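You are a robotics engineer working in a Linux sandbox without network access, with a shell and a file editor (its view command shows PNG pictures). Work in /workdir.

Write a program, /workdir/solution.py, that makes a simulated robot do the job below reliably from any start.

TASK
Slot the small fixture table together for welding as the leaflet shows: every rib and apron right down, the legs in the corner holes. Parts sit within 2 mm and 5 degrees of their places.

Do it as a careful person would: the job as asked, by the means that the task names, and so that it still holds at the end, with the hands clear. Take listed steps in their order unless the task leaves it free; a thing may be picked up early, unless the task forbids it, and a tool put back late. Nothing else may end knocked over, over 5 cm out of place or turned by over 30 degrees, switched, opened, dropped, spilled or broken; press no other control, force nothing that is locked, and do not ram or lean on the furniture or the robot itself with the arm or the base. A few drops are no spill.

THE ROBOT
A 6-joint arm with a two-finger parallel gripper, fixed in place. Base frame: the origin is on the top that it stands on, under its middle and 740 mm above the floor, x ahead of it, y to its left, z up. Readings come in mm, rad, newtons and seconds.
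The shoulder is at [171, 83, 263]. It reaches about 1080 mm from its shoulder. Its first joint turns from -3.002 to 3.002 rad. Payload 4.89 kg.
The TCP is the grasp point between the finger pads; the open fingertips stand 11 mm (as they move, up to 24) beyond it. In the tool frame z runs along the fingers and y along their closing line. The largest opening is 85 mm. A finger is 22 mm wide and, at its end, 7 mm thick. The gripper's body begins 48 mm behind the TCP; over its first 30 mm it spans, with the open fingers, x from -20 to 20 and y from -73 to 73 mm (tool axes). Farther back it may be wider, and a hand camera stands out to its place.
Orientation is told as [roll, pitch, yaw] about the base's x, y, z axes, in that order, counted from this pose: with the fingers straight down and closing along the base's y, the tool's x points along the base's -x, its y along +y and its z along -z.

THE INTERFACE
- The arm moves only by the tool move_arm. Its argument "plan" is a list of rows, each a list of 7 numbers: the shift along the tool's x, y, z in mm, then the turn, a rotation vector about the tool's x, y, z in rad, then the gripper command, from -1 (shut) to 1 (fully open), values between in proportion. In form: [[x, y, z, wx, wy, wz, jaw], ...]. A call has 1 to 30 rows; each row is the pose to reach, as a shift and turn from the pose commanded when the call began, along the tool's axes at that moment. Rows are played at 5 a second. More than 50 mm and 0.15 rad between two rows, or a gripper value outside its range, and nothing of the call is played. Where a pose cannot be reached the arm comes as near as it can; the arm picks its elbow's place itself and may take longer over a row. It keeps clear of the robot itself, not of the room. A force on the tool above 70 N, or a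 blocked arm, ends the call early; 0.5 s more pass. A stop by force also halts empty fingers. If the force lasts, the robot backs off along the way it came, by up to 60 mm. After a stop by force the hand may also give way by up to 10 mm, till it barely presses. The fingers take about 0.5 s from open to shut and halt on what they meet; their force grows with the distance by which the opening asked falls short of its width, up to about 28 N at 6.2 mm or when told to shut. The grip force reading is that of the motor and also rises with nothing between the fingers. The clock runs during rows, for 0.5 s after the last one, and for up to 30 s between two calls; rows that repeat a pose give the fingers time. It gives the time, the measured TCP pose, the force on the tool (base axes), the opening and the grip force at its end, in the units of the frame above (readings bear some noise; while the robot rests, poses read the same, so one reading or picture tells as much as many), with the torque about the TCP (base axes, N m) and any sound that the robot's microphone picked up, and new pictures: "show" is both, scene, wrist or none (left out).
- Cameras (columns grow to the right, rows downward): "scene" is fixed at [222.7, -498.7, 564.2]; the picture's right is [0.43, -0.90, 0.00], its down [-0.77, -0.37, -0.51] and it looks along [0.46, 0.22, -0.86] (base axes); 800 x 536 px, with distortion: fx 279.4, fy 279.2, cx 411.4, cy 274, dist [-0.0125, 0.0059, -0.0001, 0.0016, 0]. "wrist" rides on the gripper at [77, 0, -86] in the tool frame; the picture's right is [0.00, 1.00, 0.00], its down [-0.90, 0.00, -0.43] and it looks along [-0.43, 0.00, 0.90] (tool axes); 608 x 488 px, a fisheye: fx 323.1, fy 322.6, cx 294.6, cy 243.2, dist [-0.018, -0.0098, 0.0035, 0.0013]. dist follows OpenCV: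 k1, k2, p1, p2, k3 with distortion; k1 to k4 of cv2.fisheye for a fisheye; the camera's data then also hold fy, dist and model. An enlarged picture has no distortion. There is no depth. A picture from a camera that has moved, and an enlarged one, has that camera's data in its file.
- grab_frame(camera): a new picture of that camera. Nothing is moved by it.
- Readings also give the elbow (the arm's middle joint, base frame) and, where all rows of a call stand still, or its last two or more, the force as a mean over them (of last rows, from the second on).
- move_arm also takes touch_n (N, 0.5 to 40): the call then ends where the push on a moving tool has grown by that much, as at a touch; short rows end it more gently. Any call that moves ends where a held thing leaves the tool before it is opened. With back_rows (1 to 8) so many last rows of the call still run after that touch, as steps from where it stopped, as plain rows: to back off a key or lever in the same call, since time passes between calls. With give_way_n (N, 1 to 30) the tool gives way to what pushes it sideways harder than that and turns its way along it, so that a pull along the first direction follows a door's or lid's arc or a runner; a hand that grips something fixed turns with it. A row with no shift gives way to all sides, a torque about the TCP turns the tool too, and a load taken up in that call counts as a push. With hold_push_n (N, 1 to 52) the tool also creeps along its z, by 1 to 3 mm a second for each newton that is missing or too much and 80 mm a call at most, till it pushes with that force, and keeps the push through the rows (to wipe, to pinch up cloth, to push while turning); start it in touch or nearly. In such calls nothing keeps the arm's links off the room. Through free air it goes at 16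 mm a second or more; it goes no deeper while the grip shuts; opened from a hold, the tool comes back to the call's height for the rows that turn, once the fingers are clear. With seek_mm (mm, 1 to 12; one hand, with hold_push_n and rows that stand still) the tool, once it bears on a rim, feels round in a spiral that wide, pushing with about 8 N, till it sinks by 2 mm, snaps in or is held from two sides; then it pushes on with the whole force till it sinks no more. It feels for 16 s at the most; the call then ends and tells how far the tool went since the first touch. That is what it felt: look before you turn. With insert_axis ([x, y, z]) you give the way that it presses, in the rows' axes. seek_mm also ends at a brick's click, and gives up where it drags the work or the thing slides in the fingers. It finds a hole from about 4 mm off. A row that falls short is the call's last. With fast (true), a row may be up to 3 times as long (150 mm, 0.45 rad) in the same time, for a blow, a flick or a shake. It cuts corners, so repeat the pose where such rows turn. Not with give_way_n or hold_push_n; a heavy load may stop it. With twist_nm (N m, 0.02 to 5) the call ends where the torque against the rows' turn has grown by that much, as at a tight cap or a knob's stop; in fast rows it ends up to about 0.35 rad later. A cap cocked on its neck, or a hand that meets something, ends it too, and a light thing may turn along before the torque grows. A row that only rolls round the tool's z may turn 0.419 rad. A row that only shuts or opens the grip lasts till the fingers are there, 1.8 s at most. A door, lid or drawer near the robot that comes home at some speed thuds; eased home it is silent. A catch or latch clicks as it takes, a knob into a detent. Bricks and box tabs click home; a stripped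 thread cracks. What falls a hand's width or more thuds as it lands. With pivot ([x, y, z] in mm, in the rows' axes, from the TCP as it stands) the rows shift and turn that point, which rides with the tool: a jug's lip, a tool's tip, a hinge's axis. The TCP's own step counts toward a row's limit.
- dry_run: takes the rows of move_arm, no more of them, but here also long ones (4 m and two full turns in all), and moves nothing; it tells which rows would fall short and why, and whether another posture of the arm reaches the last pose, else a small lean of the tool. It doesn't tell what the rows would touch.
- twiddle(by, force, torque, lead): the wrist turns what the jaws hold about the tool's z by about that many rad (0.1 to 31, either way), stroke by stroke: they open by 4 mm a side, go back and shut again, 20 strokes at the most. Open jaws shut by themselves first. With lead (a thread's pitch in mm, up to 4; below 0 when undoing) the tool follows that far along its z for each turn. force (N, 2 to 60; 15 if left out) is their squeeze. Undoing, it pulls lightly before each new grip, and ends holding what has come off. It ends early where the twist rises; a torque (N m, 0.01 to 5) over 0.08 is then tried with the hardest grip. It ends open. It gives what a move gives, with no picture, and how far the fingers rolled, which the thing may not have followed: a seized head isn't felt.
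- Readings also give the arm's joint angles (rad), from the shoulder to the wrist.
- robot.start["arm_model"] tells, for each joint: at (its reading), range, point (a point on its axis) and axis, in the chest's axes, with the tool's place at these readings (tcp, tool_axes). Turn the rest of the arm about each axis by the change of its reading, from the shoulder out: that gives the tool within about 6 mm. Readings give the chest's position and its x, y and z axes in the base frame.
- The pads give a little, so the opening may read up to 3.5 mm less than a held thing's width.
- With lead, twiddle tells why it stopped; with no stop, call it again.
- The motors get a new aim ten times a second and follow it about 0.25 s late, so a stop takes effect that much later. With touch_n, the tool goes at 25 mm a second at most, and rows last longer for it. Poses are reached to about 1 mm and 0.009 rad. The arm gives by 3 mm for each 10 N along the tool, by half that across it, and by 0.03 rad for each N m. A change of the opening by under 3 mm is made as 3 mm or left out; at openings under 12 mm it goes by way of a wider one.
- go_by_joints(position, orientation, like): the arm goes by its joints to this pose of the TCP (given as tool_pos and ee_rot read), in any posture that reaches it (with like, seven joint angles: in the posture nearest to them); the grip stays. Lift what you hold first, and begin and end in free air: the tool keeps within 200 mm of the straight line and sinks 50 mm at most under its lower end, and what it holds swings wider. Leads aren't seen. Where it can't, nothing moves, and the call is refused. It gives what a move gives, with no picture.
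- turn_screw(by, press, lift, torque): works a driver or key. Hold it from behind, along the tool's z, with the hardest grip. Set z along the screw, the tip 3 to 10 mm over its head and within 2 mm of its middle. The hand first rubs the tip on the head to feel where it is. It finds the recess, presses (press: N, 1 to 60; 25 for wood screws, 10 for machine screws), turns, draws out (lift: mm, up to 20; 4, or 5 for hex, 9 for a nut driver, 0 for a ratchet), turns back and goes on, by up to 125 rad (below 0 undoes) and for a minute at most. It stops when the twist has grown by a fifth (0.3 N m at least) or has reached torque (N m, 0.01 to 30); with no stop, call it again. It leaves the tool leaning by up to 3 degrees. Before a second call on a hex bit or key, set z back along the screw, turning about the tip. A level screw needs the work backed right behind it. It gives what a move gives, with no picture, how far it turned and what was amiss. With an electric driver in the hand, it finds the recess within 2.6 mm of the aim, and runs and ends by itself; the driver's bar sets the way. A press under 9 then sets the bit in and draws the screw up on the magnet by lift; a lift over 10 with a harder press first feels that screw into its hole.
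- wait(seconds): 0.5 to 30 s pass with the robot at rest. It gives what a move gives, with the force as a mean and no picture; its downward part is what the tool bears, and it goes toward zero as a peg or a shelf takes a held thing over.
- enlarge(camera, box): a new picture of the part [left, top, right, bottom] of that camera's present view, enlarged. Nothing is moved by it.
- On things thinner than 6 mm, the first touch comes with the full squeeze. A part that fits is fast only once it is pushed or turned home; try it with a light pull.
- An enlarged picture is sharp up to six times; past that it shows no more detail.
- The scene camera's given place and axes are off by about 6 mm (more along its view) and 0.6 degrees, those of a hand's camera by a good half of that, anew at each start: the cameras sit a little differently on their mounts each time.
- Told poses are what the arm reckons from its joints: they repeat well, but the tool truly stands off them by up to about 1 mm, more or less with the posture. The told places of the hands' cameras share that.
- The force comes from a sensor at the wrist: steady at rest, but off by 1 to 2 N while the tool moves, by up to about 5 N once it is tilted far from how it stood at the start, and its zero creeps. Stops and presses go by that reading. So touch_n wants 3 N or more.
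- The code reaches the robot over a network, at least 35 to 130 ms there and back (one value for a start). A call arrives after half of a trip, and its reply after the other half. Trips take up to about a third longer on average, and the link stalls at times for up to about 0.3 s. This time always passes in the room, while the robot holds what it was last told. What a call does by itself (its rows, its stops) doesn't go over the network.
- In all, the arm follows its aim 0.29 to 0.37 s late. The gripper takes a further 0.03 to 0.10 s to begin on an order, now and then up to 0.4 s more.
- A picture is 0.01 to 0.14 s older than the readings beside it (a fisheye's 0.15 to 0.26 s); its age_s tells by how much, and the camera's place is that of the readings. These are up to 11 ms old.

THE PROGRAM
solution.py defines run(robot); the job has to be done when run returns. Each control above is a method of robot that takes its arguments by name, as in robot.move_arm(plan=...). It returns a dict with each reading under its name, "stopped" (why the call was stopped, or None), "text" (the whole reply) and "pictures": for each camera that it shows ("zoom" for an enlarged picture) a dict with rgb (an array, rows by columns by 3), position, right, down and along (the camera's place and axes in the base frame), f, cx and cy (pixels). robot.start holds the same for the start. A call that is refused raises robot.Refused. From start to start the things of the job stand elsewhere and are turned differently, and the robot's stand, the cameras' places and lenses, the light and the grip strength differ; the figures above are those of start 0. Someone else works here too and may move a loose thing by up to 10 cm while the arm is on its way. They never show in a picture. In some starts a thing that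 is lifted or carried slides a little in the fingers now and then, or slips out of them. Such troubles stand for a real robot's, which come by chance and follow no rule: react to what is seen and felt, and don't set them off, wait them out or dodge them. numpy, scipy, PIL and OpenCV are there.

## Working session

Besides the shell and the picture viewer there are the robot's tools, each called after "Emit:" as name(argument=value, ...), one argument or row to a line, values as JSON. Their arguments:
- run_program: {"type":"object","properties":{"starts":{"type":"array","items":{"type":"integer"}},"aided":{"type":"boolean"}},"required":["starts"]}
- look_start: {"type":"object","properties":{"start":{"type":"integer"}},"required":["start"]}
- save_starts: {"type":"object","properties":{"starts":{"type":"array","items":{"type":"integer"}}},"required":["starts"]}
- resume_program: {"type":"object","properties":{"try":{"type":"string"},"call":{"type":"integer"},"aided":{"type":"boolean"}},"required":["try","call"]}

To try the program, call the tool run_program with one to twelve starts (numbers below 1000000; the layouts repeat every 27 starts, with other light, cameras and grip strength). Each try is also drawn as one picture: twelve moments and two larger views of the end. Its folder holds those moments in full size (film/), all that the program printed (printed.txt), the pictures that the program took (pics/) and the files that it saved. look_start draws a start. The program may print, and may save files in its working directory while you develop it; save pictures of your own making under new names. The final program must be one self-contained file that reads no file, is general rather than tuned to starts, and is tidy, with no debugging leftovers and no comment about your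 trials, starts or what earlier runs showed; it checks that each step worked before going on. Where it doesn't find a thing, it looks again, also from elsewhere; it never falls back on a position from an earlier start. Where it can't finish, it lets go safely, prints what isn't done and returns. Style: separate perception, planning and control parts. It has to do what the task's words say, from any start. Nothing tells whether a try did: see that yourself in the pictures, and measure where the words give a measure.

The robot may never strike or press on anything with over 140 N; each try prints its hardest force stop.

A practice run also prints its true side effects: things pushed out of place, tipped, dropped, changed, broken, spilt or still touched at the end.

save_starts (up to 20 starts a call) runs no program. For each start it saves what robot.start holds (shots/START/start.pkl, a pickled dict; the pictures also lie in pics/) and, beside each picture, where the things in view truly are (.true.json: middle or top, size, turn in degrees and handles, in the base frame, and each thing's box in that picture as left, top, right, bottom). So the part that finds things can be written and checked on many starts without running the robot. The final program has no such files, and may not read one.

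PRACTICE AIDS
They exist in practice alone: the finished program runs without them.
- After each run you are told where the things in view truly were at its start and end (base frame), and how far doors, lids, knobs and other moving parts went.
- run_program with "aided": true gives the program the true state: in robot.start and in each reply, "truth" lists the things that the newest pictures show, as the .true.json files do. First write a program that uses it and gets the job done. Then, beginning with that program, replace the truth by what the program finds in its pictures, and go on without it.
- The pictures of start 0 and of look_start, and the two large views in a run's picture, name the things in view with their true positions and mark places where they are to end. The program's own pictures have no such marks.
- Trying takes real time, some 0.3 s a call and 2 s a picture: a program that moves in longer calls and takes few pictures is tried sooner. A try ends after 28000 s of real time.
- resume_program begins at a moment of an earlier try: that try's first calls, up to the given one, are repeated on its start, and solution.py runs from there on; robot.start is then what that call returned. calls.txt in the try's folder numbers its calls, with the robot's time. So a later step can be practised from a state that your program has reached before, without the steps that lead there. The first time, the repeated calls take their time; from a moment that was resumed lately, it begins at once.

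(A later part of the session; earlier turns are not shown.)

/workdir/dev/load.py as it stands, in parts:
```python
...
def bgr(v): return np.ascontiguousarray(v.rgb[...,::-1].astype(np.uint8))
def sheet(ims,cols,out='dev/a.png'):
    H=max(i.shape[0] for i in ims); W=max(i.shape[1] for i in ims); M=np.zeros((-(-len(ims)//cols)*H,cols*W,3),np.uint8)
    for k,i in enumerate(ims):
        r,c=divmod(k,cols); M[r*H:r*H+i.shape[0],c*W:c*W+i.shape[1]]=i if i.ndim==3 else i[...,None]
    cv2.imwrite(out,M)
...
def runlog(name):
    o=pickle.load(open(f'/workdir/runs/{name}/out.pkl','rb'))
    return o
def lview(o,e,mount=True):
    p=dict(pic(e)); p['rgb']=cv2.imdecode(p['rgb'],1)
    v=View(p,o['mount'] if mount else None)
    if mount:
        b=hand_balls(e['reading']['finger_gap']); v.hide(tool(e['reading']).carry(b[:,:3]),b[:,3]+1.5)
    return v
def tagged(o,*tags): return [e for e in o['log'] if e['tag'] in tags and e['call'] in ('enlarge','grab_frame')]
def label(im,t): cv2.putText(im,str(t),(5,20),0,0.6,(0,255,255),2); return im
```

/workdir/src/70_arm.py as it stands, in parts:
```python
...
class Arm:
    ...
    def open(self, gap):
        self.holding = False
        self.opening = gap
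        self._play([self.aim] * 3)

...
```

```bash
cd /workdir; cat src/30_plate.py src/40_part.py
```

```text
# ======================================================================================
# Perception: the top plate, which also serves to calibrate the hand camera
# ======================================================================================

@dataclass
class Plate:
    centre: np.ndarray
    yaw: float

    def at(self, u, v, height=0.0):
        return self.centre + u * heading(self.yaw) + v * heading(self.yaw + np.pi / 2) + height * UP


def plate_outline():
    """Points on the plate's rim and slots, the ways off the steel, and which points are slots."""
    points, normals, is_slot = [], [], []
    for slots, (along, across) in ((SLOTS_ALONG, np.eye(3)[:2]), (SLOTS_ACROSS, np.eye(3)[1::-1])):
        for u, v in slots:
            for side in (-1, 1):
                for t in (-7, -2.5, 2.5, 7):
                    points.append([u, v, 0] + t * along + side * SLOT_SIZE[1] / 2 * across)
                    normals.append(-side * across)
                points.append([u, v, 0] + side * SLOT_SIZE[0] / 2 * along)
                normals.append(-side * along)
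    is_slot = [True] * len(points)
    for side in (-1, 1):
        for t in np.linspace(-110, 110, 12):
            points += [[t, side * PLATE_SIZE[1] / 2, 0]]
            normals += [[0, side, 0]]
        for t in (-78, -60, -42, -24, 24, 42, 60, 78):
            points += [[side * PLATE_SIZE[0] / 2, t, 0]]
            normals += [[side, 0, 0]]
    is_slot += [False] * (len(points) - len(is_slot))
    return np.array(points, float), np.array(normals, float), np.array(is_slot)


def match_plate(view, middle, radius, angles, scale=0.5):
    """The best match of the holed plate within `radius` of `middle`: its score and its place."""
    half = (PLATE_SIZE[0] / 2 + 10, PLATE_SIZE[1] / 2 + 10)
    u, v, _ = np.moveaxis(level_grid((0, 0), half, scale, 0), -1, 0)
    steel = (np.abs(u) < PLATE_SIZE[0] / 2) & (np.abs(v) < PLATE_SIZE[1] / 2)
    for hole in HOLES:
        steel &= np.hypot(u - hole[0], v - hole[1]) > HOLE_RADIUS
    pattern = cv2.GaussianBlur((~steel).astype(np.float32), (0, 0), 0.8)
    red = redness(view.rgb)
    best = (-1.0, None)
    for angle in angles:
        grid = level_grid(middle, (half[0] + radius, half[1] + radius), scale, PLATE_TOP, angle)
        scores = cv2.matchTemplate(sample(red, view.project(grid)), pattern, cv2.TM_CCOEFF_NORMED)
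        row, column = np.unravel_index(np.argmax(scores), scores.shape)
        if scores[row, column] > best[0]:
            centre = grid[row + pattern.shape[0] // 2, column + pattern.shape[1] // 2]
            best = (float(scores[row, column]), Plate(centre, angle))
    return best


def find_plate(view):
    """The plate in a picture of the bench, or None."""
    below = view.on_level(view.centre, PLATE_TOP)
    _, plate = match_plate(view, below, 400, np.radians(np.arange(0, 180, 6)), 0.25)
    score, plate = match_plate(view, plate.centre, 16, plate.yaw + np.radians(np.arange(-6, 6.1, 1)))
    return plate if score > 0.6 else None


def plate_edges(view, centre, axes, reach):
    points, normals, _ = plate_outline()
    blue = np.ascontiguousarray(view.rgb[..., 2])
    pixels, across, height = find_edges(view, blue, centre + points @ axes.T, np.cross(UP, normals) @ axes.T, reach)
    return pixels, across, (height > 0.35 * np.percentile(height, 75)) * 1.0


def calibrate(views, plate):
    """Fits the camera's mount and the plate's place to several pictures of the plate.

    Returns the mount, the plate and the share of the plate's edges that fit within half a pixel.
    """
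    points = plate_outline()[0]
    edges = []
    for view in views:
        _, near = match_plate(view, plate.centre, 24, plate.yaw + np.radians(np.arange(-2, 2.1, 0.5)), 1.0)
        edges.append(plate_edges(view, near.centre, turn(UP * near.yaw), 6))

    def plate_pose(x):
        return np.array([x[6], x[7], PLATE_TOP]), turn([x[9], x[10], 0]) @ turn(UP * x[8])

    def misfit(x):
        centre, axes = plate_pose(x)
        for view in views:
            view.set_mount(x[:6])
        fits = [edge_misfit(view, centre + points @ axes.T, found) for view, found in zip(views, edges)]
        return np.concatenate(fits + [x[:3] / 20, x[3:6] / 0.04, x[9:] / 0.01])

    x = np.r_[np.zeros(6), plate.centre[:2], plate.yaw, 0, 0]
    for tolerance in (2.0, 0.5, 0.3):
        x = least_squares(misfit, x, loss="cauchy", f_scale=tolerance, x_scale="jac").x
        misfit(x)
        edges = [plate_edges(view, *plate_pose(x), 2.5) for view in views]
    found = np.concatenate([weight for _, _, weight in edges]) > 0
    share = np.mean(found & (np.abs(misfit(x)[:len(found)]) < 0.5))
    return x[:6], Plate(plate_pose(x)[0], x[8]), share


def plate_as_seen(view, plate):
    """The plate, shifted by the fraction of a millimetre that makes it fit this picture best."""
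    axes = turn(UP * plate.yaw)
    points = plate.centre + plate_outline()[0] @ axes.T
    edges = plate_edges(view, plate.centre, axes, 3.5)
    shift = least_squares(lambda x: np.r_[edge_misfit(view, points + [*x, 0], edges), x * 2], np.zeros(2),
                          loss="cauchy", f_scale=0.7).x
    return Plate(plate.centre + [*np.clip(shift, -0.6, 0.6), 0], plate.yaw)


# ======================================================================================
# Perception: ribs and aprons
# ======================================================================================

@dataclass
class Part:
    kind: Kind
    pose: Pose


def part_outline(kind, step):
    """Points along a part's outline in its middle plane, their outward normals, and a mark
    on those of the top, the bottom and the ends."""
    half, rows = kind.length / 2, []

    def line(start, end, normal, outer, least=1):
        count = max(least, round(np.hypot(*np.subtract(end, start)) / step))
        for t in (np.arange(count) + 0.5) / count:
            x, z = np.add(start, t * np.subtract(end, start))
            rows.append([x, 0, z, normal[0], 0, normal[1], outer])

    def broken_line(z, normal, gaps):
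        stops = [-half, *sorted(x + side * width for x, width in gaps for side in (-1, 1)), half]
        for start, end in zip(stops[::2], stops[1::2]):
            line((start, z), (end, z), normal, True)

    notches = [(x, 4.0) for x in kind.notches]
    broken_line(0, (0, 1), notches if kind.lengthwise else [])
    broken_line(-BODY_HEIGHT, (0, -1), [(x, 10.5) for x in kind.tabs] + ([] if kind.lengthwise else notches))
    mouth = -2.0 if kind.lengthwise else 2.0 - BODY_HEIGHT
    for side in (-1, 1):
        line((side * half, 0), (side * half, -BODY_HEIGHT), (side, 0), True, 3)
        for x in kind.notches:
            line((x + side * 2.4, mouth), (x + side * 2.4, -NOTCH_DEPTH), (-side, 0), False)
    for x in kind.tabs:
        line((x - 8, -BODY_HEIGHT - TAB_HEIGHT), (x + 8, -BODY_HEIGHT - TAB_HEIGHT), (0, -1), False)
    for x in kind.holes:
        for angle in np.arange(0.4, 2 * np.pi, np.pi / 4):
            rows.append([x + 8 * np.cos(angle), 0, 8 * np.sin(angle) - BODY_HEIGHT / 2,
                         -np.cos(angle), 0, -np.sin(angle), False])
    rows = np.array(rows)
    return rows[:, :3], rows[:, 3:6], rows[:, 6] > 0


def top_face_edges(kind, step):
    """Points and tangents round the narrow top face of a part."""
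    points, normals, _ = part_outline(kind, step)
    top = points[(normals[:, 2] == 1) & (points[:, 2] == 0)]
    ends = [(x, y, 0) for x in (-kind.length / 2, kind.length / 2) for y in (-1, -0.5, 0, 0.5, 1)]
    if kind.lengthwise:
        ends += [(x + side * 3.5, y, 0) for x in kind.notches for side in (-1, 1) for y in (-0.7, 0.7)]
    sides = np.concatenate([top + [0, side * THICKNESS / 2, 0] for side in (-1, 1)])
    return np.concatenate([sides, ends]), np.array([[1.0, 0, 0]] * len(sides) + [[0, 1.0, 0]] * len(ends))


def part_edges(kind, camera, step):
    """Points and tangents of the edges that show from `camera`, all in the part's frame."""
    if abs(camera[1]) < 0.15 * np.linalg.norm(camera) and camera[2] > 0:
        return top_face_edges(kind, step)
    points, normals, outer = part_outline(kind, step)
    face = np.array([0, np.sign(camera[1]) * THICKNESS / 2, 0])
    wall_shows = outer & ((unit(camera - points) * normals).sum(1) > 0.25)
    tangents = np.cross([0, 1.0, 0], normals)
    return np.concatenate([points + face, points[wall_shows] - face]), np.concatenate([tangents, tangents[wall_shows]])


def camera_in(pose, view):
    return (view.position - pose.position) @ pose.axes


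def part_support(views, kind, pose, changes, blur, step=8.0):
    """Mean edge support for a part at each of the changed poses."""
    total, count, most = np.zeros(len(changes)), np.zeros(len(changes)), 0
    for view in views:
        points, tangents = part_edges(kind, camera_in(pose, view), step)
        most += len(points)
        for first in range(0, len(changes), 2000):
            batch = slice(first, first + 2000)
            poses = pose.nudged(changes[batch])
            support, seen = edge_support(view, poses.carry(points), poses.swing(tangents), blur)
            total[batch] += support.sum(1)
            count[batch] += seen.sum(1)
    return total / np.maximum(count, 0.3 * most)


def best_change(views, kind, pose, blur, *ranges):
    changes = combinations(*ranges)
    return pose.nudged(changes[np.argmax(part_support(views, kind, pose, changes, blur))])


def fit_edges(views, edges_of, pose, doubt, reaches):
    """Fits a pose to the pictures; `doubt` is its standard deviation beforehand, in its own axes.

    `edges_of(pose, view)` gives the model's points and tangents. Returns the pose and the share
    of visible edge points that were found within a pixel.
    """
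    doubt = np.asarray(doubt, float)
    change = np.zeros(6)
    for reach in reaches:
        now, matches = pose.nudged(change * doubt), []
        for view in views:
            points, tangents = edges_of(now, view)
            pixels, normals, height = find_edges(view, view.rgb, now.carry(points), now.swing(tangents), reach)
            seen = view.clear(view.project(now.carry(points)), reach + 3)
            matches.append((view, points, (pixels, normals, np.clip(height / EDGE_CONTRAST - 0.3, 0, 1)), seen))

        def misfit(x):
            moved = pose.nudged(x * doubt)
            return np.concatenate([edge_misfit(view, moved.carry(points), found) for view, points, found, _ in matches])

        def softened(x, scale=max(0.5, reach / 4)):
            error = misfit(x) / scale
            return np.concatenate([np.sign(error) * np.sqrt(np.log1p(error ** 2)), x])

        change = least_squares(softened, change, diff_step=1e-3, max_nfev=20).x
    weight = np.concatenate([found[2] for _, _, found, _ in matches])
    visible = sum(seen.sum() for *_, seen in matches)
    return pose.nudged(change * doubt), np.sum(np.abs(misfit(change)) < weight) / max(visible, 10)


def fit_part(views, kind, pose, doubt, reaches=(4, 2, 2)):
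    return fit_edges(views, lambda now, view: part_edges(kind, camera_in(now, view), 3.0), pose, doubt, reaches)


def fit_held_part(view, kind, pose):
    """The pose of a part that is held edge-on below the camera, near `pose`, and how well it fits."""
    pose = best_change([view], kind, pose, 1.0, [0], span(3, 0.15), span(6, 6), [0], [0], span(0.02, 0.002))
    pose = best_change([view], kind, pose, 1.5, span(16, 0.5), [0], span(12, 3), [0], span(0.24, 0.02), [0])
    return fit_part([view], kind, pose, (5, 2, 5, 1e-4, 0.08, 0.02))


def find_rack(views, plate, kinds):
    """The poses of the row of parts of these two kinds that stands in its rack."""
    length, count = kinds[0].length, sum(len(kind.places) for kind in kinds)
    angle = plate.yaw + (0 if kinds[0].lengthwise else np.pi / 2)
    grid = level_grid(plate.centre, (560, 560), 1.0, RACKED_TOP, angle)[:, ::4]
    support, seen = np.sum([edge_support(view, grid, heading(angle), 0.7) for view in views], 0, float)
    edge = support / np.maximum(seen, 2)
    face = np.minimum(np.roll(edge, 2, 0), np.roll(edge, -2, 0))
    within, round_about = (ndimage.uniform_filter1d(face, int(size / 8) * 2 + 1, 1) for size in (length, length + 60))
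    part = ndimage.maximum_filter1d(within - 0.5 * round_about, 3, 0)
    offsets = (np.arange(count) - (count - 1) / 2) * RACK_PITCH
    row = sum(np.roll(part, int(offset), 0) for offset in offsets)
    middle = grid[np.unravel_index(np.argmax(row), row.shape)]
    return [Pose(middle + offset * heading(angle + np.pi / 2), turn(UP * angle)) for offset in offsets]


def fit_racked_part(views, kind, pose):
    """A racked part's pose near `pose`, and how well it fits."""
    pose = best_change(views, kind, pose, 1.0, span(12, 1), span(4, 0.4), [0], [0], [0], span(0.02, 0.01))
    return fit_part(views, kind, pose, (3, 2, 0.3, 0.02, 0.003, 0.02))


def hole_support(view, apron, pose):
    """How well a picture from the side shows an apron's holes in a part at this pose."""
    points, normals, _ = part_outline(apron, 8.0)
    rims = slice(-8 * len(apron.holes), None)
    face = points[rims] + [0, np.sign(camera_in(pose, view)[1]) * THICKNESS / 2, 0]
    support, seen = edge_support(view, pose.carry(face), pose.swing(np.cross([0, 1.0, 0], normals[rims])), 1.2)
    return support.sum() / max(seen.sum(), 8)
```

```bash
cd /workdir; cat src/50_leg.py src/60_reach.py src/65_grasp.py
```

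```text
# ======================================================================================
# Perception: legs
# ======================================================================================

def darkness(view):
    """Near 1 on things as black as a leg's cap, near 0 on the bench, steel and the floor."""
    if "darkness" not in view.cache:
        red = redness(view.rgb)
        bench = (red > 0.12) & ~view.hidden
        level = np.median(view.rgb[bench, 0]) if bench.mean() > 0.03 else 1.4 * np.median(view.rgb[~view.hidden])
        black = np.clip((0.66 - view.rgb.max(-1) / level) / 0.2, 0, 1) * np.clip((0.12 - red) / 0.07, 0, 1)
        view.cache["darkness"] = (black * ~view.hidden).astype(np.float32)
    return view.cache["darkness"]


class LegSight:
    """Legs with these cap places and axes, as they show from a camera."""

    def __init__(self, caps, axes, camera):
        self.caps, self.axes = caps[:, None], axes[:, None]
        sight = camera - self.caps
        self.above = (sight * self.axes).sum(-1, keepdims=True)
        across = sight - self.above * self.axes
        self.aside = np.linalg.norm(across, axis=-1, keepdims=True) + 1e-6
        self.near = across / self.aside
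        self.side = np.cross(self.axes, self.near)

    def ring(self, depth, radius, angles):
        """Points and tangents round the leg, `depth` below the cap's top; angle 0 faces the camera."""
        cos, sin = np.cos(angles)[..., None], np.sin(angles)[..., None]
        middle = self.caps - np.asarray(depth, float)[..., None] * self.axes
        return middle + radius * (cos * self.near + sin * self.side), cos * self.side - sin * self.near

    def edges(self, count):
        """Points and tangents of the cap's outline, the flanks and the foot, and which of them show."""
        arc = np.linspace(-1.3, 1.3, count)
        grazing = np.arccos(np.minimum(LEG_RADIUS / self.aside[..., 0], 1))
        depths = np.linspace(CAP_HEIGHT + 3, LEG_LENGTH - SPIGOT_HEIGHT - 4, count)
        top = self.ring(1.3, LEG_RADIUS - 0.2, arc + np.pi * (self.above[..., 0] > 0))
        seam = self.ring(np.where(grazing > 0, CAP_HEIGHT, 1.3), LEG_RADIUS - 0.2, arc)
        flanks = [(self.ring(depths, LEG_RADIUS, sign * grazing + 0 * arc)[0], self.axes + 0 * top[1])
                  for sign in (-1, 1)]
        shoulder = self.ring(LEG_LENGTH - SPIGOT_HEIGHT, LEG_RADIUS, arc)
        points, tangents = (np.concatenate(group, 1) for group in zip(top, seam, *flanks, shoulder))
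        shows = (np.arange(5 * count) < 2 * count) | (self.aside[..., 0] > 1.6 * LEG_RADIUS)
        return points, tangents, shows

    def blackness(self, view):
        """How much blacker the cap is than what lies round it, and whether that can be seen."""
        arc = np.linspace(-1.0, 1.0, 5)
        far = arc + np.pi * (self.above[..., 0] > 0)
        facing = self.above > 0.3 * self.aside
        band = self.ring(3.3, LEG_RADIUS, arc)[0]
        cap = np.concatenate([band, np.where(facing, self.ring(0, 8.0, far)[0], band)], 1)
        beyond = self.ring(-3.0, LEG_RADIUS + 3, far)[0]
        body = self.ring(CAP_HEIGHT + 6, LEG_RADIUS + 2, arc)[0]
        beside = self.ring(3.0, LEG_RADIUS + 5, np.array([-1.9, -1.5, 1.5, 1.9]))[0]
        inside, outside = view.project(cap), view.project(np.concatenate([beyond, body, beside], 1))
        contrast = sample(darkness(view), inside).mean(1) - sample(darkness(view), outside).mean(1)
        return contrast, view.clear(inside).mean(1) > 0.7


def leg_support(views, caps, axes, blur=1.0):
    """How well the pictures bear out a leg at each of these places (0 to 1)."""
    total, count = np.zeros(len(caps)), np.zeros(len(caps))
    for view in views:
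        sight = LegSight(caps, axes, view.position)
        points, tangents, shows = sight.edges(6)
        support, seen = edge_support(view, points, tangents, blur)
        black, in_view = sight.blackness(view)
        edges = (support * shows).sum(1) / np.maximum((seen & shows).sum(1), 20)
        total += in_view * np.sqrt(edges * np.clip(black, 0.02, 1))
        count += in_view
    return total / np.maximum(count, min(len(views), 2))


def cap_candidates(views, count):
    """Places where the rays to black spots in several pictures meet."""
    spots, places = [], []
    for view in views:
        size = view.focal[0] * 4.0 / view.position[2]
        soft = [cv2.GaussianBlur(darkness(view), (0, 0), size * k) for k in (0.5, 1.8, 4.5)]
        spot = np.maximum(soft[0] - soft[1], 1.5 * (soft[1] - soft[2]))
        rows, columns = np.nonzero((spot == ndimage.maximum_filter(spot, int(6 * size))) & (spot > 0.15))
        places += [view.on_level(np.column_stack([columns, rows]), z) for z in np.arange(10, 135, 4)]
        spots.append(cv2.dilate(np.clip(spot, 0, 0.7), np.ones((3, 3))))
    places = np.concatenate(places)
    pixels = [view.project(places) for view in views]
    seen = np.array([view.clear(p) for view, p in zip(views, pixels)])
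    values = np.array([sample(spot, p) for spot, p in zip(spots, pixels)])
    scores = (np.sqrt(values) * seen).sum(0) / np.maximum(seen.sum(0), 1) * (seen.sum(0) > 1)
    return places[best_apart(places, scores, 14, count)]


def climb_leg(views, cap, axis, step, rounds):
    """The cap's place and the axis near these that the pictures bear out best, and their support."""
    moves = np.random.default_rng(0).normal(size=(rounds, 120, 2, 3))
    moves[:, 0] = 0
    for move, size in zip(moves, np.geomspace(step, 0.4, rounds)):
        caps = cap + move[:, 0] * size
        axes = unit(caps - (cap - axis * LEG_LENGTH + move[:, 1] * 2 * size))
        support = leg_support(views, caps, axes) - 0.01 * sunk(caps, axes)
        cap, axis = caps[np.argmax(support)], axes[np.argmax(support)]
    return cap, axis, support.max()


def sunk(caps, axes):
    """How far these legs would reach below the bench top."""
    rim = LEG_RADIUS * np.hypot(axes[..., 0], axes[..., 1])
    return np.maximum(rim - np.minimum(caps[..., 2], caps[..., 2] - axes[..., 2] * LEG_LENGTH), 0)


def fit_leg(views, leg, shift, tilt, reaches=(3, 2)):
    def edges(pose, view):
        points, tangents, shows = LegSight(np.zeros((1, 3)), UP[None], camera_in(pose, view)).edges(14)
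        return points[shows], tangents[shows]

    return fit_edges(views, edges, leg, (*np.broadcast_to(shift, 3), tilt, tilt, 1e-6), reaches)


def find_legs(views):
    """The legs that at least two of the pictures show, the surest first, and their support."""
    directions = np.array([np.sin(tilt) * heading(angle) + np.cos(tilt) * UP for tilt in np.arange(0, 1.9, 0.13)
                           for angle in np.linspace(0, 2 * np.pi, 1 + int(48 * np.sin(tilt)), endpoint=False)])
    found = []
    for place in cap_candidates(views, 24):
        caps = place + 2 * directions
        support = leg_support(views, caps, directions, 1.6) - 0.01 * sunk(caps, directions)
        if support.max() > 0.15:
            found.append(climb_leg(views, caps[np.argmax(support)], directions[np.argmax(support)], 3.0, 7))
    if not found:
        return []
    caps, axes, support = map(np.array, zip(*found))
    return [(Pose(caps[i], axes_about(axes[i])), support[i]) for i in best_apart(caps, support, 20, len(caps))]


# ======================================================================================
# Planning: what the arm reaches and what the hand keeps clear of
# ======================================================================================

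class Reach:
    """Closed-form kinematics of the arm, in the posture with the elbow up."""

    def __init__(self, start):
        model, chest = start["arm_model"], np.array(start["chest position"], float)
        points, axes = np.array(model["point"]) + chest, np.array(model["axis"])
        in_plane = points - np.outer(points @ axes[1], axes[1])
        self.shoulder = np.array([*points[0, :2], points[1, 2]])
        self.stretch = np.linalg.norm(in_plane[3] - in_plane[1]) + np.linalg.norm(in_plane[4] - in_plane[3])
        self.side_offset = (points[5] - self.shoulder) @ axes[1]
        self.wrist_length = abs((points[6] - points[5]) @ axes[5])
        self.hand_length = (np.array(model["tcp"]) + chest - points[5]) @ axes[6]

    def wrist(self, position, pointing):
        """The wrist's last joint centre, the axis that leads to it, and the arm's sideways axis."""
        centre = position - self.hand_length * pointing
        x, y, _ = np.moveaxis(centre - self.shoulder, -1, 0)
        bearing = np.arctan2(y, x) - np.arcsin(self.side_offset / np.maximum(np.hypot(x, y), self.side_offset))
        side = np.stack([-np.sin(bearing), np.cos(bearing), 0 * bearing], -1)
        return centre, unit(np.cross(pointing, side)), side

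    def bearing(self, place):
        return np.arctan2(*(place - self.shoulder)[1::-1])

    def roll(self, pose):
        """The angle of the last joint."""
        link = self.wrist(pose.position, pose.axes[..., 2])[1]
        return np.arctan2((pose.axes[..., 1] * link).sum(-1), -(pose.axes[..., 0] * link).sum(-1))

    def rolled(self, position, pointing, roll):
        link = self.wrist(position, pointing)[1]
        x = -np.cos(roll)[..., None] * link - np.sin(roll)[..., None] * np.cross(pointing, link)
        return Pose(position, np.stack([x, np.cross(pointing, x), pointing], -1))

    def allows(self, pose, spare=8.0):
        centre, link, side = self.wrist(pose.position, pose.axes[..., 2])
        stretch = np.linalg.norm(centre - self.wrist_length * link - self.side_offset * side - self.shoulder, axis=-1)
        sideways = np.abs((pose.axes[..., 2] * side).sum(-1))
        return (stretch < self.stretch - spare) & (stretch > 165) & (sideways < 0.9) & (np.abs(self.roll(pose)) < 2.95)

    def wrist_balls(self, pose):
        """Centres of balls of WRIST_RADIUS that cover the wrist."""
        centre, link, side = self.wrist(pose.position, pose.axes[..., 2])
        second = centre - self.wrist_length * link
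        return np.stack([centre, second, second - self.side_offset / 2 * side, second - self.side_offset * side], -2)

    def line(self, start, goal, shares):
        """Poses on the straight way between two poses that keeps the last joint within its range."""
        def blend(a, b):
            return a + np.multiply.outer(shares, b - a)

        return self.rolled(blend(start.position, goal.position), unit(blend(start.axes[:, 2], goal.axes[:, 2])),
                           blend(self.roll(start), self.roll(goal)))


@dataclass
class Solid:
    """A box, or a cylinder about its z, with these half sizes."""
    pose: Pose
    half: tuple
    round: bool = False

    def distance(self, points):
        local = np.abs((points - self.pose.position) @ self.pose.axes)
        if self.round:
            local = np.stack([np.hypot(local[..., 0], local[..., 1]), 0 * local[..., 0], local[..., 2]], -1)
        outside = local - self.half
        return np.linalg.norm(np.maximum(outside, 0), axis=-1) + np.minimum(outside.max(-1), 0)


def block(middle, angle, length, width, height):
    """A box that stands on the bench."""
    return Solid(Pose(np.array([*middle[:2], height / 2]), turn(UP * angle)), (length / 2, width / 2, height / 2))


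def leg_solid(leg):
    return Solid(leg.nudged([0, 0, -LEG_LENGTH / 2, 0, 0, 0]), (LEG_RADIUS, LEG_RADIUS, LEG_LENGTH / 2), True)


def part_solid(part):
    return Solid(part.pose.nudged([0, 0, -BODY_HEIGHT / 2, 0, 0, 0]),
                 (part.kind.length / 2, THICKNESS / 2, BODY_HEIGHT / 2))


def leg_balls(leg):
    depths = np.linspace(LEG_RADIUS, LEG_LENGTH - LEG_RADIUS, 6)
    return np.column_stack([leg.carry(np.outer(depths, -UP)), np.full(6, LEG_RADIUS + 2)])


def part_balls(part):
    points = combinations(np.linspace(-0.5, 0.5, 23) * part.kind.length, [0], [-2, -BODY_HEIGHT / 2, -BODY_HEIGHT - 3])
    return np.column_stack([part.pose.carry(points), np.full(len(points), 3.0)])


def clearance(hands, balls, solids, reach=None):
    """The least distance from these balls of the tool frame (and the wrist) to the solids, for each pose."""
    centres, radii = hands.carry(balls[:, :3]), balls[:, 3]
    if reach is not None:
        centres = np.concatenate([centres, reach.wrist_balls(hands)], -2)
        radii = np.concatenate([radii, np.full(4, WRIST_RADIUS)])
    least = np.full(centres.shape[:-2], 50.0)
    for solid in solids:
        near = solid.distance(centres.reshape(-1, len(radii), 3).mean(0))
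        spread = np.linalg.norm(np.ptp(centres.reshape(-1, len(radii), 3), axis=0), axis=-1)
        close = near - spread - radii < 50
        if close.any():
            least = np.minimum(least, (solid.distance(centres[..., close, :]) - radii[close]).min(-1))
    return least


def plan_travel(reach, start, goal, balls, solids):
    """The corners of the lowest way from start to goal that passes clear over everything."""
    for height in np.arange(min(start.position[2], goal.position[2]), 380, 10.0):
        first, second = (pose.shifted(max(height - pose.position[2], 0) * UP) for pose in (start, goal))
        way = reach.line(first, second, np.linspace(0, 1, 30))
        if clearance(way, balls, solids).min() > TRAVEL_MARGIN:
            break
    return [first, second, goal]


def viewpoint(reach, target, distance, yaws, leans):
    """The first reachable hand pose, by these yaws and leans, that has `target` in the camera's middle."""
    for lean in leans:
        for yaw in yaws:
            axes = hand_axes(yaw, lean)
            pose = Pose(target - axes @ (CAMERA_PLACE + distance * CAMERA_SIGHT), axes)
            if reach.allows(pose):
                return pose
    return None


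# ======================================================================================
# Planning: grasps
# ======================================================================================

PART_GAP = 17.0  # opening that passes between the parts in a rack
PART_DEPTH = 21.0  # how far the fingertips reach down a part's faces
PART_LEAN = 0.17  # lets the camera see the held part's end and keeps the wrist high
LEG_GAP = 38.0
APPROACH = 45.0


def seat(plate, kind, place):
    """The pose of a part that is right down in its place."""
    yaw = plate.yaw + (0 if kind.lengthwise else np.pi / 2)
    return Pose(plate.at(*place, BODY_HEIGHT), turn(UP * yaw))


def flipped(pose):
    """The same place for a part, end for end."""
    return pose.nudged([0, 0, 0, 0, 0, np.pi])


def top_grip(lean, depth=PART_DEPTH, along=0.0):
    """The hand's pose, in a part's frame, that takes it by the faces at its top edge."""
    axes = hand_axes(0, lean)
    return Pose(np.array([along, 0, -depth]) - fingertip(THICKNESS) * axes[:, 2], axes)


def facing(reach, pose):
    """This part pose or its flipped twin: the one that needs less roll of the hand."""
    return min((pose, flipped(pose)), key=lambda p: abs(reach.roll(p @ top_grip(0)) + 0.5))


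def rack_grasp(reach, pose):
    """The hand's pose on a racked part, with as much of the wanted lean as the arm reaches."""
    for lean in np.arange(PART_LEAN, -0.3, -0.02):
        hand = facing(reach, pose) @ top_grip(lean)
        if reach.allows(hand) and reach.allows(hand.shifted(75 * UP), 4):
            return hand
    return None


@dataclass
class LegGrip:
    """A way to hold a leg: the hand's pose in the leg's frame, and how the pads bear on it."""
    hand: Pose
    contact: float
    lever: float


def leg_grips():
    grips = []
    depths = np.arange(3.0, LEG_LENGTH - SPIGOT_HEIGHT)
    tip = fingertip(2 * LEG_RADIUS)
    for slant in np.radians(np.arange(-135, 136, 15)):
        axes = hand_axes(0, slant)
        for depth, overlap in combinations((10, 16, 24, 32, 40, 48), (-3, 0, 3, 8, 13)):
            hand = Pose(-depth * UP - (tip - overlap) * axes[:, 2], axes)
            x, _, z = hand.inverse().carry(np.outer(depths, -UP)).T
            touching = depths[(np.abs(x) < PAD_WIDTH / 2) & (z < tip) & (z > tip - 36)]
            if len(touching) >= 8:
                grips.append(LegGrip(hand, len(touching), abs(touching.mean() - 39)))
    return grips


def best_hand_on_leg(reach, leg, grip, solids):
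    """The best of the hand's poses round the leg's axis for one grip, and its cost; or None."""
    spins = np.outer(np.radians(np.arange(0, 360, 7.5)), UP)
    hands = leg @ Pose(np.zeros_like(spins), turn(spins)) @ grip.hand
    balls = np.concatenate([hand_balls(LEG_GAP) + [0, 0, fingertip(2 * LEG_RADIUS) - fingertip(LEG_GAP), 0],
                            CAMERA_BALLS])
    usable = reach.allows(hands) & (hands.axes[:, 2, 2] < -0.45)
    hands = hands[usable]
    above_bench = (hands.carry(balls[:, :3])[..., 2] - balls[:, 3]).min(-1)
    hands = hands[(above_bench > 1.2) & reach.allows(hands.shifted(90 * UP), 2)]
    if not len(hands.position):
        return None
    room = np.min([clearance(hands.nudged([0, 0, -back, 0, 0, 0]), balls, [*solids, leg_solid(leg)], reach)
                   for back in (0, APPROACH / 2, APPROACH)], 0)
    wide = clearance(hands, balls, solids, reach)
    cost = (tilt_of(-hands.axes[..., 2]) + 2 * np.abs(hands.axes[:, 2, 1]) + 0.06 * np.abs(reach.roll(hands))
            + 3 / np.clip(wide, 3, 30) + np.where(room < 2.5, np.inf, 0))
    return (hands[np.argmin(cost)], cost.min()) if np.isfinite(cost.min()) else None


def plan_leg_move(reach, leg, target, solids):
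    """The hand's poses to take a leg and to set it down at `target` with one grip; or None."""
    def weakness(grip):
        level = max(np.sin(tilt_of(pose.axes[:, 2])) for pose in (leg, target))
        return (12 + level * grip.lever) / grip.contact

    def least_tilt(grip):
        slant = tilt_of(-grip.hand.axes[:, 2])
        return sum(abs(slant - tilt_of(pose.axes[:, 2])) for pose in (leg, target))

    best, lowest = None, np.inf
    for grip in sorted(leg_grips(), key=lambda grip: weakness(grip) + least_tilt(grip)):
        if weakness(grip) + least_tilt(grip) + 0.2 >= lowest:
            break
        place = weakness(grip) < 2.6 and best_hand_on_leg(reach, target, grip, solids)
        pick = place and best_hand_on_leg(reach, leg, grip, solids)
        if pick and weakness(grip) + pick[1] + place[1] < lowest:
            best, lowest = (pick[0], place[0]), weakness(grip) + pick[1] + place[1]
    return best
```

```bash
cd /workdir; cat src/70_arm.py dev/exp2.py dev/load.py dev/rec.py dev/t15.py
```

```text
# ======================================================================================
# Control: the arm and the hand camera
# ======================================================================================

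class Setback(Exception):
    """A step did not work out; the job looks afresh and tries again."""


class Slipped(Setback):
    """The held thing has left the fingers."""


class Arm:
    def __init__(self, robot):
        self.robot = robot
        self.reach = Reach(robot.start)
        self.mount = np.zeros(6)
        self.holding = False
        self._read(robot.start)
        self.aim = self.pose
        self.opening = self.gap

    def _read(self, reply):
        self.pose = Pose(np.array(reply["tool_pos"], float),
                         Rotation.from_euler("xyz", reply["ee_rot"]).as_matrix() @ HAND_DOWN)
        self.gap = float(reply["finger_gap"])
        self.force = np.array(reply["wrist_force"], float)

    def _play(self, poses, **options):
        """Plays the poses as rows; tells whether all of them ran."""
        jaw = float(np.clip(2 * self.opening / FULL_GAP - 1, -1, 1))
        for first in range(0, len(poses), 30):
            batch = poses[first:first + 30]
            steps = [self.aim.inverse() @ pose for pose in batch]
            reply = self.robot.move_arm(plan=[[*map(float, step.position), *map(float, rotvec(step.axes)), jaw]
                                              for step in steps], **options)
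            self._read(reply)
            ran = not reply["stopped"] and "out of reach" not in reply["text"]
            self.aim = batch[-1] if ran and np.linalg.norm(self.pose.position - batch[-1].position) < 6 else self.pose
            if self.holding and self.gap < 1.0:
                self.holding = False
                raise Slipped("the held thing slipped out of the fingers")
            if not ran:
                return False
        return True

    def _rows(self, start, goal, step):
        """Rows from start to goal, at most `step` apart, that begin and end gently."""
        for count in itertools.count(1):
            shares = np.arange(count + 1) / count
            line = self.reach.line(start, goal, shares - 0.09 * np.sin(2 * np.pi * shares))
            turns = rotvec(np.swapaxes(line.axes[:-1], 1, 2) @ line.axes[1:])
            if (np.linalg.norm(np.diff(line.position, axis=0), axis=1).max() <= step
                    and np.linalg.norm(turns, axis=1).max() <= 0.14):
                return [line[i] for i in range(1, count + 1)]

    def move(self, *goals, step=45.0, rest=0):
        """Goes through these poses in free air, and stays at the last for `rest` rows."""
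        rows = [row for start, goal in zip((self.aim, *goals), goals) for row in self._rows(start, goal, step)]
        if not self._play(rows + rows[-1:] * rest):
            raise Setback("the arm did not get where it was sent")

    def feel(self, goal, force, step=4.0):
        """Goes slowly towards a pose; tells whether it touched something on the way."""
        return not self._play(self._rows(self.aim, goal, step), touch_n=force)

    def settle(self, goal):
        """Brings the measured pose as near to `goal` as the joints allow."""
        self.move(goal, rest=2)
        for _ in range(3):
            shift, twist = goal.position - self.pose.position, rotvec(goal.axes @ self.pose.axes.T)
            if np.linalg.norm(shift) < 0.3 and np.linalg.norm(twist) < 0.003:
                break
            self.move(Pose(self.aim.position + 0.8 * shift, turn(0.8 * twist) @ self.aim.axes), rest=1)

    def press_down(self, force, seek=None):
        """Pushes straight down with this force; with `seek` it feels round for the way in."""
        options = {"seek_mm": seek} if seek else {}
        self._play([self.aim] * 4, hold_push_n=force, insert_axis=list(map(float, -self.aim.axes[2])), **options)
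        self.aim = self.pose

    def open(self, gap):
        self.holding = False
        self.opening = gap
        self._play([self.aim] * 3)

    def grip(self, width):
        """Shuts the fingers on a thing of this width."""
        gap, self.opening = self.opening, 0.0
        self._play([self.aim] * 4)
        self.holding = -3.6 < self.gap - width < 2.0 and self.gap > 1.0
        if not self.holding:
            self.open(gap)
            raise Setback("the fingers did not close on the thing")

    def look(self, box=None):
        """A new picture of the hand camera, enlarged if a box is given."""
        reply = self.robot.enlarge(camera="wrist", box=list(box)) if box else self.robot.grab_frame(camera="wrist")
        view = View(reply["pictures"]["zoom" if box else "wrist"], self.mount)
        balls = hand_balls(self.gap)
        view.hide(self.pose.carry(balls[:, :3]), balls[:, 3] + 1.5)
        return view


PART_BOX = (175, 0, 415, 320); WIDE_BOX = (125, 60, 465, 400)
def run(robot):
    robot = Rec(robot)
    try: job(robot)
    except Exception: traceback.print_exc()
    finally: robot.save()
def job(robot):
    arm = Arm(robot); reach = arm.reach
    def look(tag, box=None):
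        robot.tag = tag; v = arm.look(box); robot.tag = ''; return v
    def high(goal):
        h = max(arm.aim.position[2], min(goal.position[2], 170))
        arm.move(arm.aim.shifted((h - arm.aim.position[2]) * UP), goal, rest=2)
    arm.move(arm.aim.shifted((370 - arm.aim.position[2]) * UP), Pose(np.array([400., -480, 370]), hand_axes(0, 0.3)), rest=2)
    plate = find_plate(look('first')); views = []
    for yaw, d in [(1.3, (0, 50, 0)), (0, (30, -40, 0)), (-np.pi / 2, (-30, 30, 0)), (-np.pi, (30, -50, 0))]:
        high(viewpoint(reach, plate.centre + d, 260, [yaw], [0.21])); views.append(look('cal', WIDE_BOX))
        if yaw == 0: robot.tag = 'scene'; robot.grab_frame(camera='scene')
    arm.mount, plate, share = calibrate(views, plate); robot.extra.update(mount=arm.mount, plate=(plate.centre, plate.yaw))
    views = []; T = {}
    for a, b in [(-400, 70), (-250, 150), (-80, 50), (110, 130), (300, 40)]:
        t = plate.at(a, -b); be = reach.bearing(t)
        for dist in (380, 340, 300):
            p = viewpoint(reach, t, dist, [be - 2.6, be - 1.6, be], [0.44, 0.55, 0.3])
            if p: break
        high(p); views.append(look('survey'))
        for t in robot.seen: T[t['name'] + str(t['centre'])] = t
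    T = list(T.values()); parts = []
    for kinds in ((CROSS_RIB, END_APRON), (LONG_RIB, LONG_APRON)):
        P = find_rack(views, plate, kinds); mid = np.mean([p.position for p in P], 0) - 15 * UP
        yaw = plate.yaw + (np.pi / 2 if kinds[0].lengthwise else 0)
        high(viewpoint(reach, mid, 300, [yaw, yaw - np.pi, yaw + 0.3, yaw - np.pi - 0.3], [-0.15, -0.05])); z = look('rack', (140, 90, 450, 370))
        for p in P:
            q, sh = fit_racked_part([z], kinds[0], p); parts.append(Part(kinds[int(hole_support(z, kinds[1], q) > 0.17)], q))
    legs = []
    for t in T:
        if t['name'] != 'table leg': continue
        a = UP if t['tilt'] == 0 else heading(np.radians(t['yaw'] + 90))
        if t['tilt'] and (a[0] < -.5 or a[1] > .5): a = -a
        legs.append(Pose(np.array(t['centre']) + 40.75 * a, axes_about(a)))
    fixed = [block(plate.centre, plate.yaw, 330, 175, 22)]; seated = []
    def solids(but=None): return fixed + [part_solid(p) for p in parts + seated if p is not but] + [leg_solid(l) for l in legs if l is not but]
    def balls(): return np.concatenate([hand_balls(arm.gap), CAMERA_BALLS])
    def fallen(name, where):
        arm.open(85); arm.move(arm.aim.shifted(max(0, 170 - arm.aim.position[2]) * UP)); be = reach.bearing(where); where = np.array([*where[:2], 20.])
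        for yaws in ([be + 0.9, be + 1.5], [be - 0.9, be - 1.5], [be - 2.7]):
            p = viewpoint(reach, where, 300, yaws, [0.1, 0, -0.15, -0.3, 0.6, 0.8])
            if p: high(p); look('fallen'); look('fallenz', WIDE_BOX)
        return [t for t in robot.seen if t['name'] == name and np.linalg.norm(t['centre'] - where) < 200]
    for kind in LEAFLET_ORDER:
        for place in kind.places:
          for attempt in range(3):
            part = next((p for p in parts if p.kind is kind), None)
            if part is None: break
            stage = 'pick'
            try:
                hand = rack_grasp(reach, part.pose); arm.opening = PART_GAP
                arm.move(*plan_travel(reach, arm.aim, hand.shifted(75 * UP), balls(), solids()), rest=2)
                pose, share = fit_racked_part([look('pre', PART_BOX)], kind, facing(reach, part.pose))
                if share < 0.6: print(kind.name, 'MISSING', share, [t for t in robot.seen if t['name'] == kind.name]); parts.remove(part); continue
                hand = rack_grasp(reach, pose); pose = facing(reach, pose)
                arm.move(hand.shifted(27 * UP))
                if arm.feel(hand, 5): print('touched at pick'); arm.move(hand.shifted(75 * UP)); parts.remove(part); continue
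                arm.grip(THICKNESS); held = arm.pose.inverse() @ pose; t0 = robot.last['time_s']; stage = 'lift'
                arm.move(hand.shifted(25 * UP), step=12); stage = 'carry'
                goal = facing(reach, seat(plate, kind, place)); h = 10 if kind.lengthwise else 46
                hover = (goal @ held.inverse()).shifted(h * UP)
                arm.move(*plan_travel(reach, arm.aim, hover.shifted(10 * UP), np.concatenate([balls(), part_balls(Part(kind, held))]), solids(part))[:2], step=30)
                stage = 'lower'; arm.move(hover, step=15, rest=2); stage = 'hover'
                view = look('hover', PART_BOX); exp = arm.pose @ held
                tr = min([t for t in robot.seen if t['name'] == kind.name], key=lambda t: np.linalg.norm(t['centre'] - exp.position))
                robot.log[-1]['exp'] = (exp.position, exp.axes, kind.name)
                p2 = best_change([view], kind, exp, 1.0, span(4, 0.5), span(3, 0.15), [0], [0], [0], span(0.02, 0.002))
                p2, share = fit_part([view], kind, p2, (2, 2, 0.05, 1e-4, 0.001, 0.02)); d = exp.inverse() @ p2
                e = exp.axes.T @ (tr['centre'] - exp.position + 22.7 * UP)
                goal = facing(reach, seat(plate_as_seen(view, plate), kind, place)); hand = goal @ (arm.pose.inverse() @ p2).inverse()
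                arm.settle(hand.shifted(h * UP)); stage = 'insert'; off = arm.aim.position - hand.position - h * UP
                arm.feel(arm.aim.shifted(-(h + 3) * UP), 8, 3); z1 = arm.pose.position[2] - hand.position[2]
                if z1 > 1.5: arm.press_down(12, 2)
                z2 = arm.pose.position[2] - hand.position[2]
                arm.open(PART_GAP); arm.move(arm.aim.shifted(75 * UP), step=25, rest=1); look('after', PART_BOX)
                tr2 = min([t for t in robot.seen if t['name'] == kind.name], key=lambda t: np.linalg.norm(t['centre'] - goal.position))
                print(kind.name[:7], 'true', e.round(0), tr['tilt'], 'fit', d.position[:2].round(1), rotvec(d.axes)[2].round(3), round(share, 2), 'z %.1f %.1f' % (z1, z2), 'OK' if tr2['foot_top_z'][1] < 47.5 else 'BAD %s' % tr2)
                parts.remove(part); seated.append(Part(kind, goal)); break
            except Setback as e:
                w = arm.pose.position; print(kind.name, 'SETBACK', e, stage, 'dt %.1f' % (robot.last['time_s'] - t0), 'moved', (w - pose.position + [0, 0, -3]).round(), 'row', robot.last['stopped'] and robot.last['stopped'][:18], 'of', len(robot.log[-1]['kw']['plan']))
                print('    ', [(t['centre'], t['yaw'], t['tilt']) for t in fallen(kind.name, w)])
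    for hole in CORNER_HOLES:
        if not legs: break
        leg = legs.pop(0); stage = 'pick'
        try:
            mid = leg.position - 30 * leg.axes[:, 2]; be = reach.bearing(mid); arm.opening = 85
            for yaws in ([be + 0.8, be + 1.3], [be - 0.8, be - 1.3]):
                p = viewpoint(reach, mid, 240, yaws, [0.1, 0, -0.15, -0.3, -0.45])
                if p: arm.move(*plan_travel(reach, arm.aim, p, balls(), solids()), rest=2); look('leg', (185, 130, 405, 350))
            tr = min([t for t in robot.seen if t['name'] == 'table leg'], key=lambda t: np.linalg.norm(t['centre'] - mid))
            new = np.array(tr['centre']) + 40.75 * leg.axes[:, 2]
            if np.linalg.norm(new - leg.position) > 3: print('leg MOVED', leg.position, tr)
            leg = Pose(new, leg.axes)
            target = Pose(plate.at(*hole, LEG_LENGTH - SPIGOT_HEIGHT), np.eye(3))
            for _ in range(2):
                plan = plan_leg_move(reach, leg, target, solids()[1:]); goal = target
                if plan is None: goal = Pose(plate.centre + [140, 130, 6.5], axes_about(heading(2.3))); plan = plan_leg_move(reach, leg, goal, solids())
                if plan is None: print('no plan', leg.position); break
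                pick, place = plan; arm.opening = LEG_GAP
                arm.move(*plan_travel(reach, arm.aim, pick.nudged([0, 0, -APPROACH, 0, 0, 0]), balls(), solids() + [leg_solid(leg)]), rest=2); look('legpre')
                if arm.feel(pick, 4): print('touched at leg pick', (arm.pose.position - pick.position).round(1))
                arm.grip(25); held = arm.pose.inverse() @ leg; t0 = robot.last['time_s']; stage = 'lift'; gap = arm.gap; f0 = arm.force
                arm.move(arm.aim.shifted(25 * UP), step=12); stage = 'carry'; w = arm.force[2] - f0[2]
                arm.move(*plan_travel(reach, arm.aim, place.shifted(55 * UP), np.concatenate([balls(), leg_balls(held)]), solids()), step=30, rest=2)
                stage = 'hover'; look('leghover', (145, 90, 445, 390)); exp = arm.pose @ held; robot.log[-1]['exp'] = (exp.position, exp.axes, 'leg')
                tr = min([t for t in robot.seen if t['name'] == 'table leg'], key=lambda t: np.linalg.norm(t['centre'] - exp.position))
                e = tr['centre'] - exp.position + 40.75 * exp.axes[:, 2]
                arm.move(place.shifted(14 * UP), step=15); stage = 'insert'; arm.feel(place.shifted(-3 * UP), 6, 3); z1 = arm.pose.position[2] - place.position[2]
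                if z1 > 2 and goal is target: arm.press_down(10, 4)
                z2 = arm.pose.position[2] - place.position[2]
                arm.open(33); arm.move(arm.aim.nudged([0, 0, -APPROACH, 0, 0, 0]), step=15, rest=1); look('legafter')
                tr2 = min([t for t in robot.seen if t['name'] == 'table leg'], key=lambda t: np.linalg.norm(t['centre'] - goal.position))
                print('leg tilt %.0f' % np.degrees(tilt_of(-pick.axes[:, 2])), 'gap', gap, 'w %.1f' % w, 'true', e.round(0), tr['tilt'], 'z %.1f %.1f' % (z1, z2), tr2['centre'], tr2['tilt'])
                if goal is target: fixed.append(leg_solid(target)); break
                a = heading(np.radians(tr2['yaw'] + 90)); a *= np.sign(a @ goal.axes[:, 2]); leg = Pose(tr2['centre'] + 40.75 * a, axes_about(a))
        except Setback as e:
            w = arm.pose.position; print('leg SETBACK', e, stage, 'dt %.1f' % (robot.last['time_s'] - t0), 'moved', (w - pick.position).round(), 'row', robot.last['stopped'] and robot.last['stopped'][:18])
            print('    ', [(t['centre'], t['yaw'], t['tilt']) for t in fallen('table leg', w)])
    arm.opening = 85; arm.move(arm.aim.shifted(100 * UP))
    for yaw in (0.8, -0.8, -2.4):
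        high(viewpoint(reach, plate.centre + 30 * UP, 300, [yaw], [-0.1])); look('final', WIDE_BOX)
import pickle,sys,glob,time,os
for f in sorted(glob.glob('/workdir/src/*.py')): exec(compile(open(f).read(),f,'exec'))
np.set_printoptions(precision=4,suppress=True,linewidth=200)
def pic(r): return list(r['pictures'].values())[0]
def tool(r): return Pose(np.array(r['tool_pos'],float),Rotation.from_euler('xyz',r['ee_rot']).as_matrix()@HAND_DOWN)
def mkview(r,mount):
    v=View(pic(r),mount); b=hand_balls(r['reading']['finger_gap']); v.hide(tool(r['reading']).carry(b[:,:3]),b[:,3]+2); return v
def bgr(v): return np.ascontiguousarray(v.rgb[...,::-1].astype(np.uint8))
def sheet(ims,cols,out='dev/a.png'):
    H=max(i.shape[0] for i in ims); W=max(i.shape[1] for i in ims); M=np.zeros((-(-len(ims)//cols)*H,cols*W,3),np.uint8)
    for k,i in enumerate(ims):
        r,c=divmod(k,cols); M[r*H:r*H+i.shape[0],c*W:c*W+i.shape[1]]=i if i.ndim==3 else i[...,None]
    cv2.imwrite(out,M)
def dots(im,v,pts,col=(0,255,0)):
    for p in v.project(pts):
        if np.abs(p).max()<5000: cv2.circle(im,(int(p[0]*16),int(p[1]*16)),14,col,-1,cv2.LINE_AA,4)
def runlog(name):
    o=pickle.load(open(f'/workdir/runs/{name}/out.pkl','rb'))
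    return o
def lview(o,e,mount=True):
    p=dict(pic(e)); p['rgb']=cv2.imdecode(p['rgb'],1)
    v=View(p,o['mount'] if mount else None)
    if mount:
        b=hand_balls(e['reading']['finger_gap']); v.hide(tool(e['reading']).carry(b[:,:3]),b[:,3]+1.5)
    return v
def tagged(o,*tags): return [e for e in o['log'] if e['tag'] in tags and e['call'] in ('enlarge','grab_frame')]
def label(im,t): cv2.putText(im,str(t),(5,20),0,0.6,(0,255,255),2); return im
import pickle, traceback, time
class Rec:
    def __init__(s, robot): s.r = robot; s.start = robot.start; s.Refused = robot.Refused; s.log = []; s.tag = ''; s.truth = {}; s.last = robot.start; s.extra = {}
    def __getattr__(s, name):
        def call(**kw):
            r = getattr(s.r, name)(**kw)
            if 'tool_pos' in r: s.last = r
            e = {k: v for k, v in r.items() if k != 'pictures'}
            e['pictures'] = {k: {**p, 'rgb': cv2.imencode('.png', np.asarray(p['rgb']))[1]} for k, p in (r.get('pictures') or {}).items()}
            e.update(call=name, kw=kw, tag=s.tag, n=len(s.log) + 1, reading={k: v for k, v in s.last.items() if k not in ('pictures', 'truth', 'arm_model')})
            s.log.append(e)
            if r.get('truth'): s.seen = r['truth']
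            return r
        return call
    def save(s): pickle.dump({'log': s.log, 'arm_model': s.start.get('arm_model'), **s.extra}, open('out.pkl', 'wb'))
exec(open('dev/load.py').read())
import json
def layout(s):
    st=pickle.load(open(f'shots/{s}/start.pkl','rb')); T={}
    for f in glob.glob(f'shots/{s}/pics/*.true.json'):
        for t in json.load(open(f))['things']: T[t['name']+str(t['centre'])]=t
    return st,list(T.values())
if __name__=='__main__':
  for s in range(27):
    st,T=layout(s); R=Reach(st)
    rib=max([t for t in T if t['name']=='long rib'],key=lambda t:t['centre'][0],default=None)
    legs=[t for t in T if t['name']=='table leg']
    if rib is None: print(s,'no rib'); continue
    pl=Plate(np.array([round((rib['centre'][0]-24-30)/50)*50+30,round((rib['centre'][1]+310)/50)*50,6.]),np.pi/2)
    solids=[part_solid(Part(k,seat(pl,k,p))) for k in LEAFLET_ORDER for p in k.places]+[block(pl.centre+[110,-310,0],np.pi/2,190,30,12)]
    L=[]
    for t in legs:
        a=UP if t['tilt']==0 else (heading(np.radians(t['yaw']+90)) if t['tilt']==90 else None)
        if t['tilt']==90 and (a[0]<-.5 or a[1]>.5): a=-a
        if a is not None: L.append(Pose(np.array(t['centre'])+40.75*a,axes_about(a)))
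    for i,l in enumerate(L):
        so=solids+[leg_solid(m) for m in L if m is not l]
        hole=Pose(pl.at(*CORNER_HOLES[i],LEG_LENGTH-SPIGOT_HEIGHT),np.eye(3)); t0=time.time()
        p=plan_leg_move(R,l,hole,so); how='direct'
        if p is None:
            how='via'; p=plan_leg_move(R,l,Pose(pl.centre+[130,200,6.5],axes_about(heading(2.5))),so)
        if p is None: print(s,l.position.round(),'NONE',round(time.time()-t0,1)); continue
        g=l.inverse()@p[0]
        if p[0].axes[2,2]>-.999 or time.time()-t0>1: print(s,l.position.round(),l.axes[:,2].round(1),how,'pick z',p[0].axes[:,2].round(2),'y',p[0].axes[2,1].round(2),'camz',p[0].axes[2,0].round(2),'place z',p[1].axes[:,2].round(2),'tcp',g.position.round(),round(time.time()-t0,1))
```

```bash
cd /workdir; cat > dev/t16.py <<'EOF'
exec(open('dev/load.py').read())
ims=[]
for s in (29,32,36):
    o=runlog(f'010_start{s}')
    for e in tagged(o,'survey')[:3]:
        v=lview(o,e); ims.append(label(bgr(v),s))
sheet(ims,3)
EOF
python dev/t16.py
```

```text
(no output)
```

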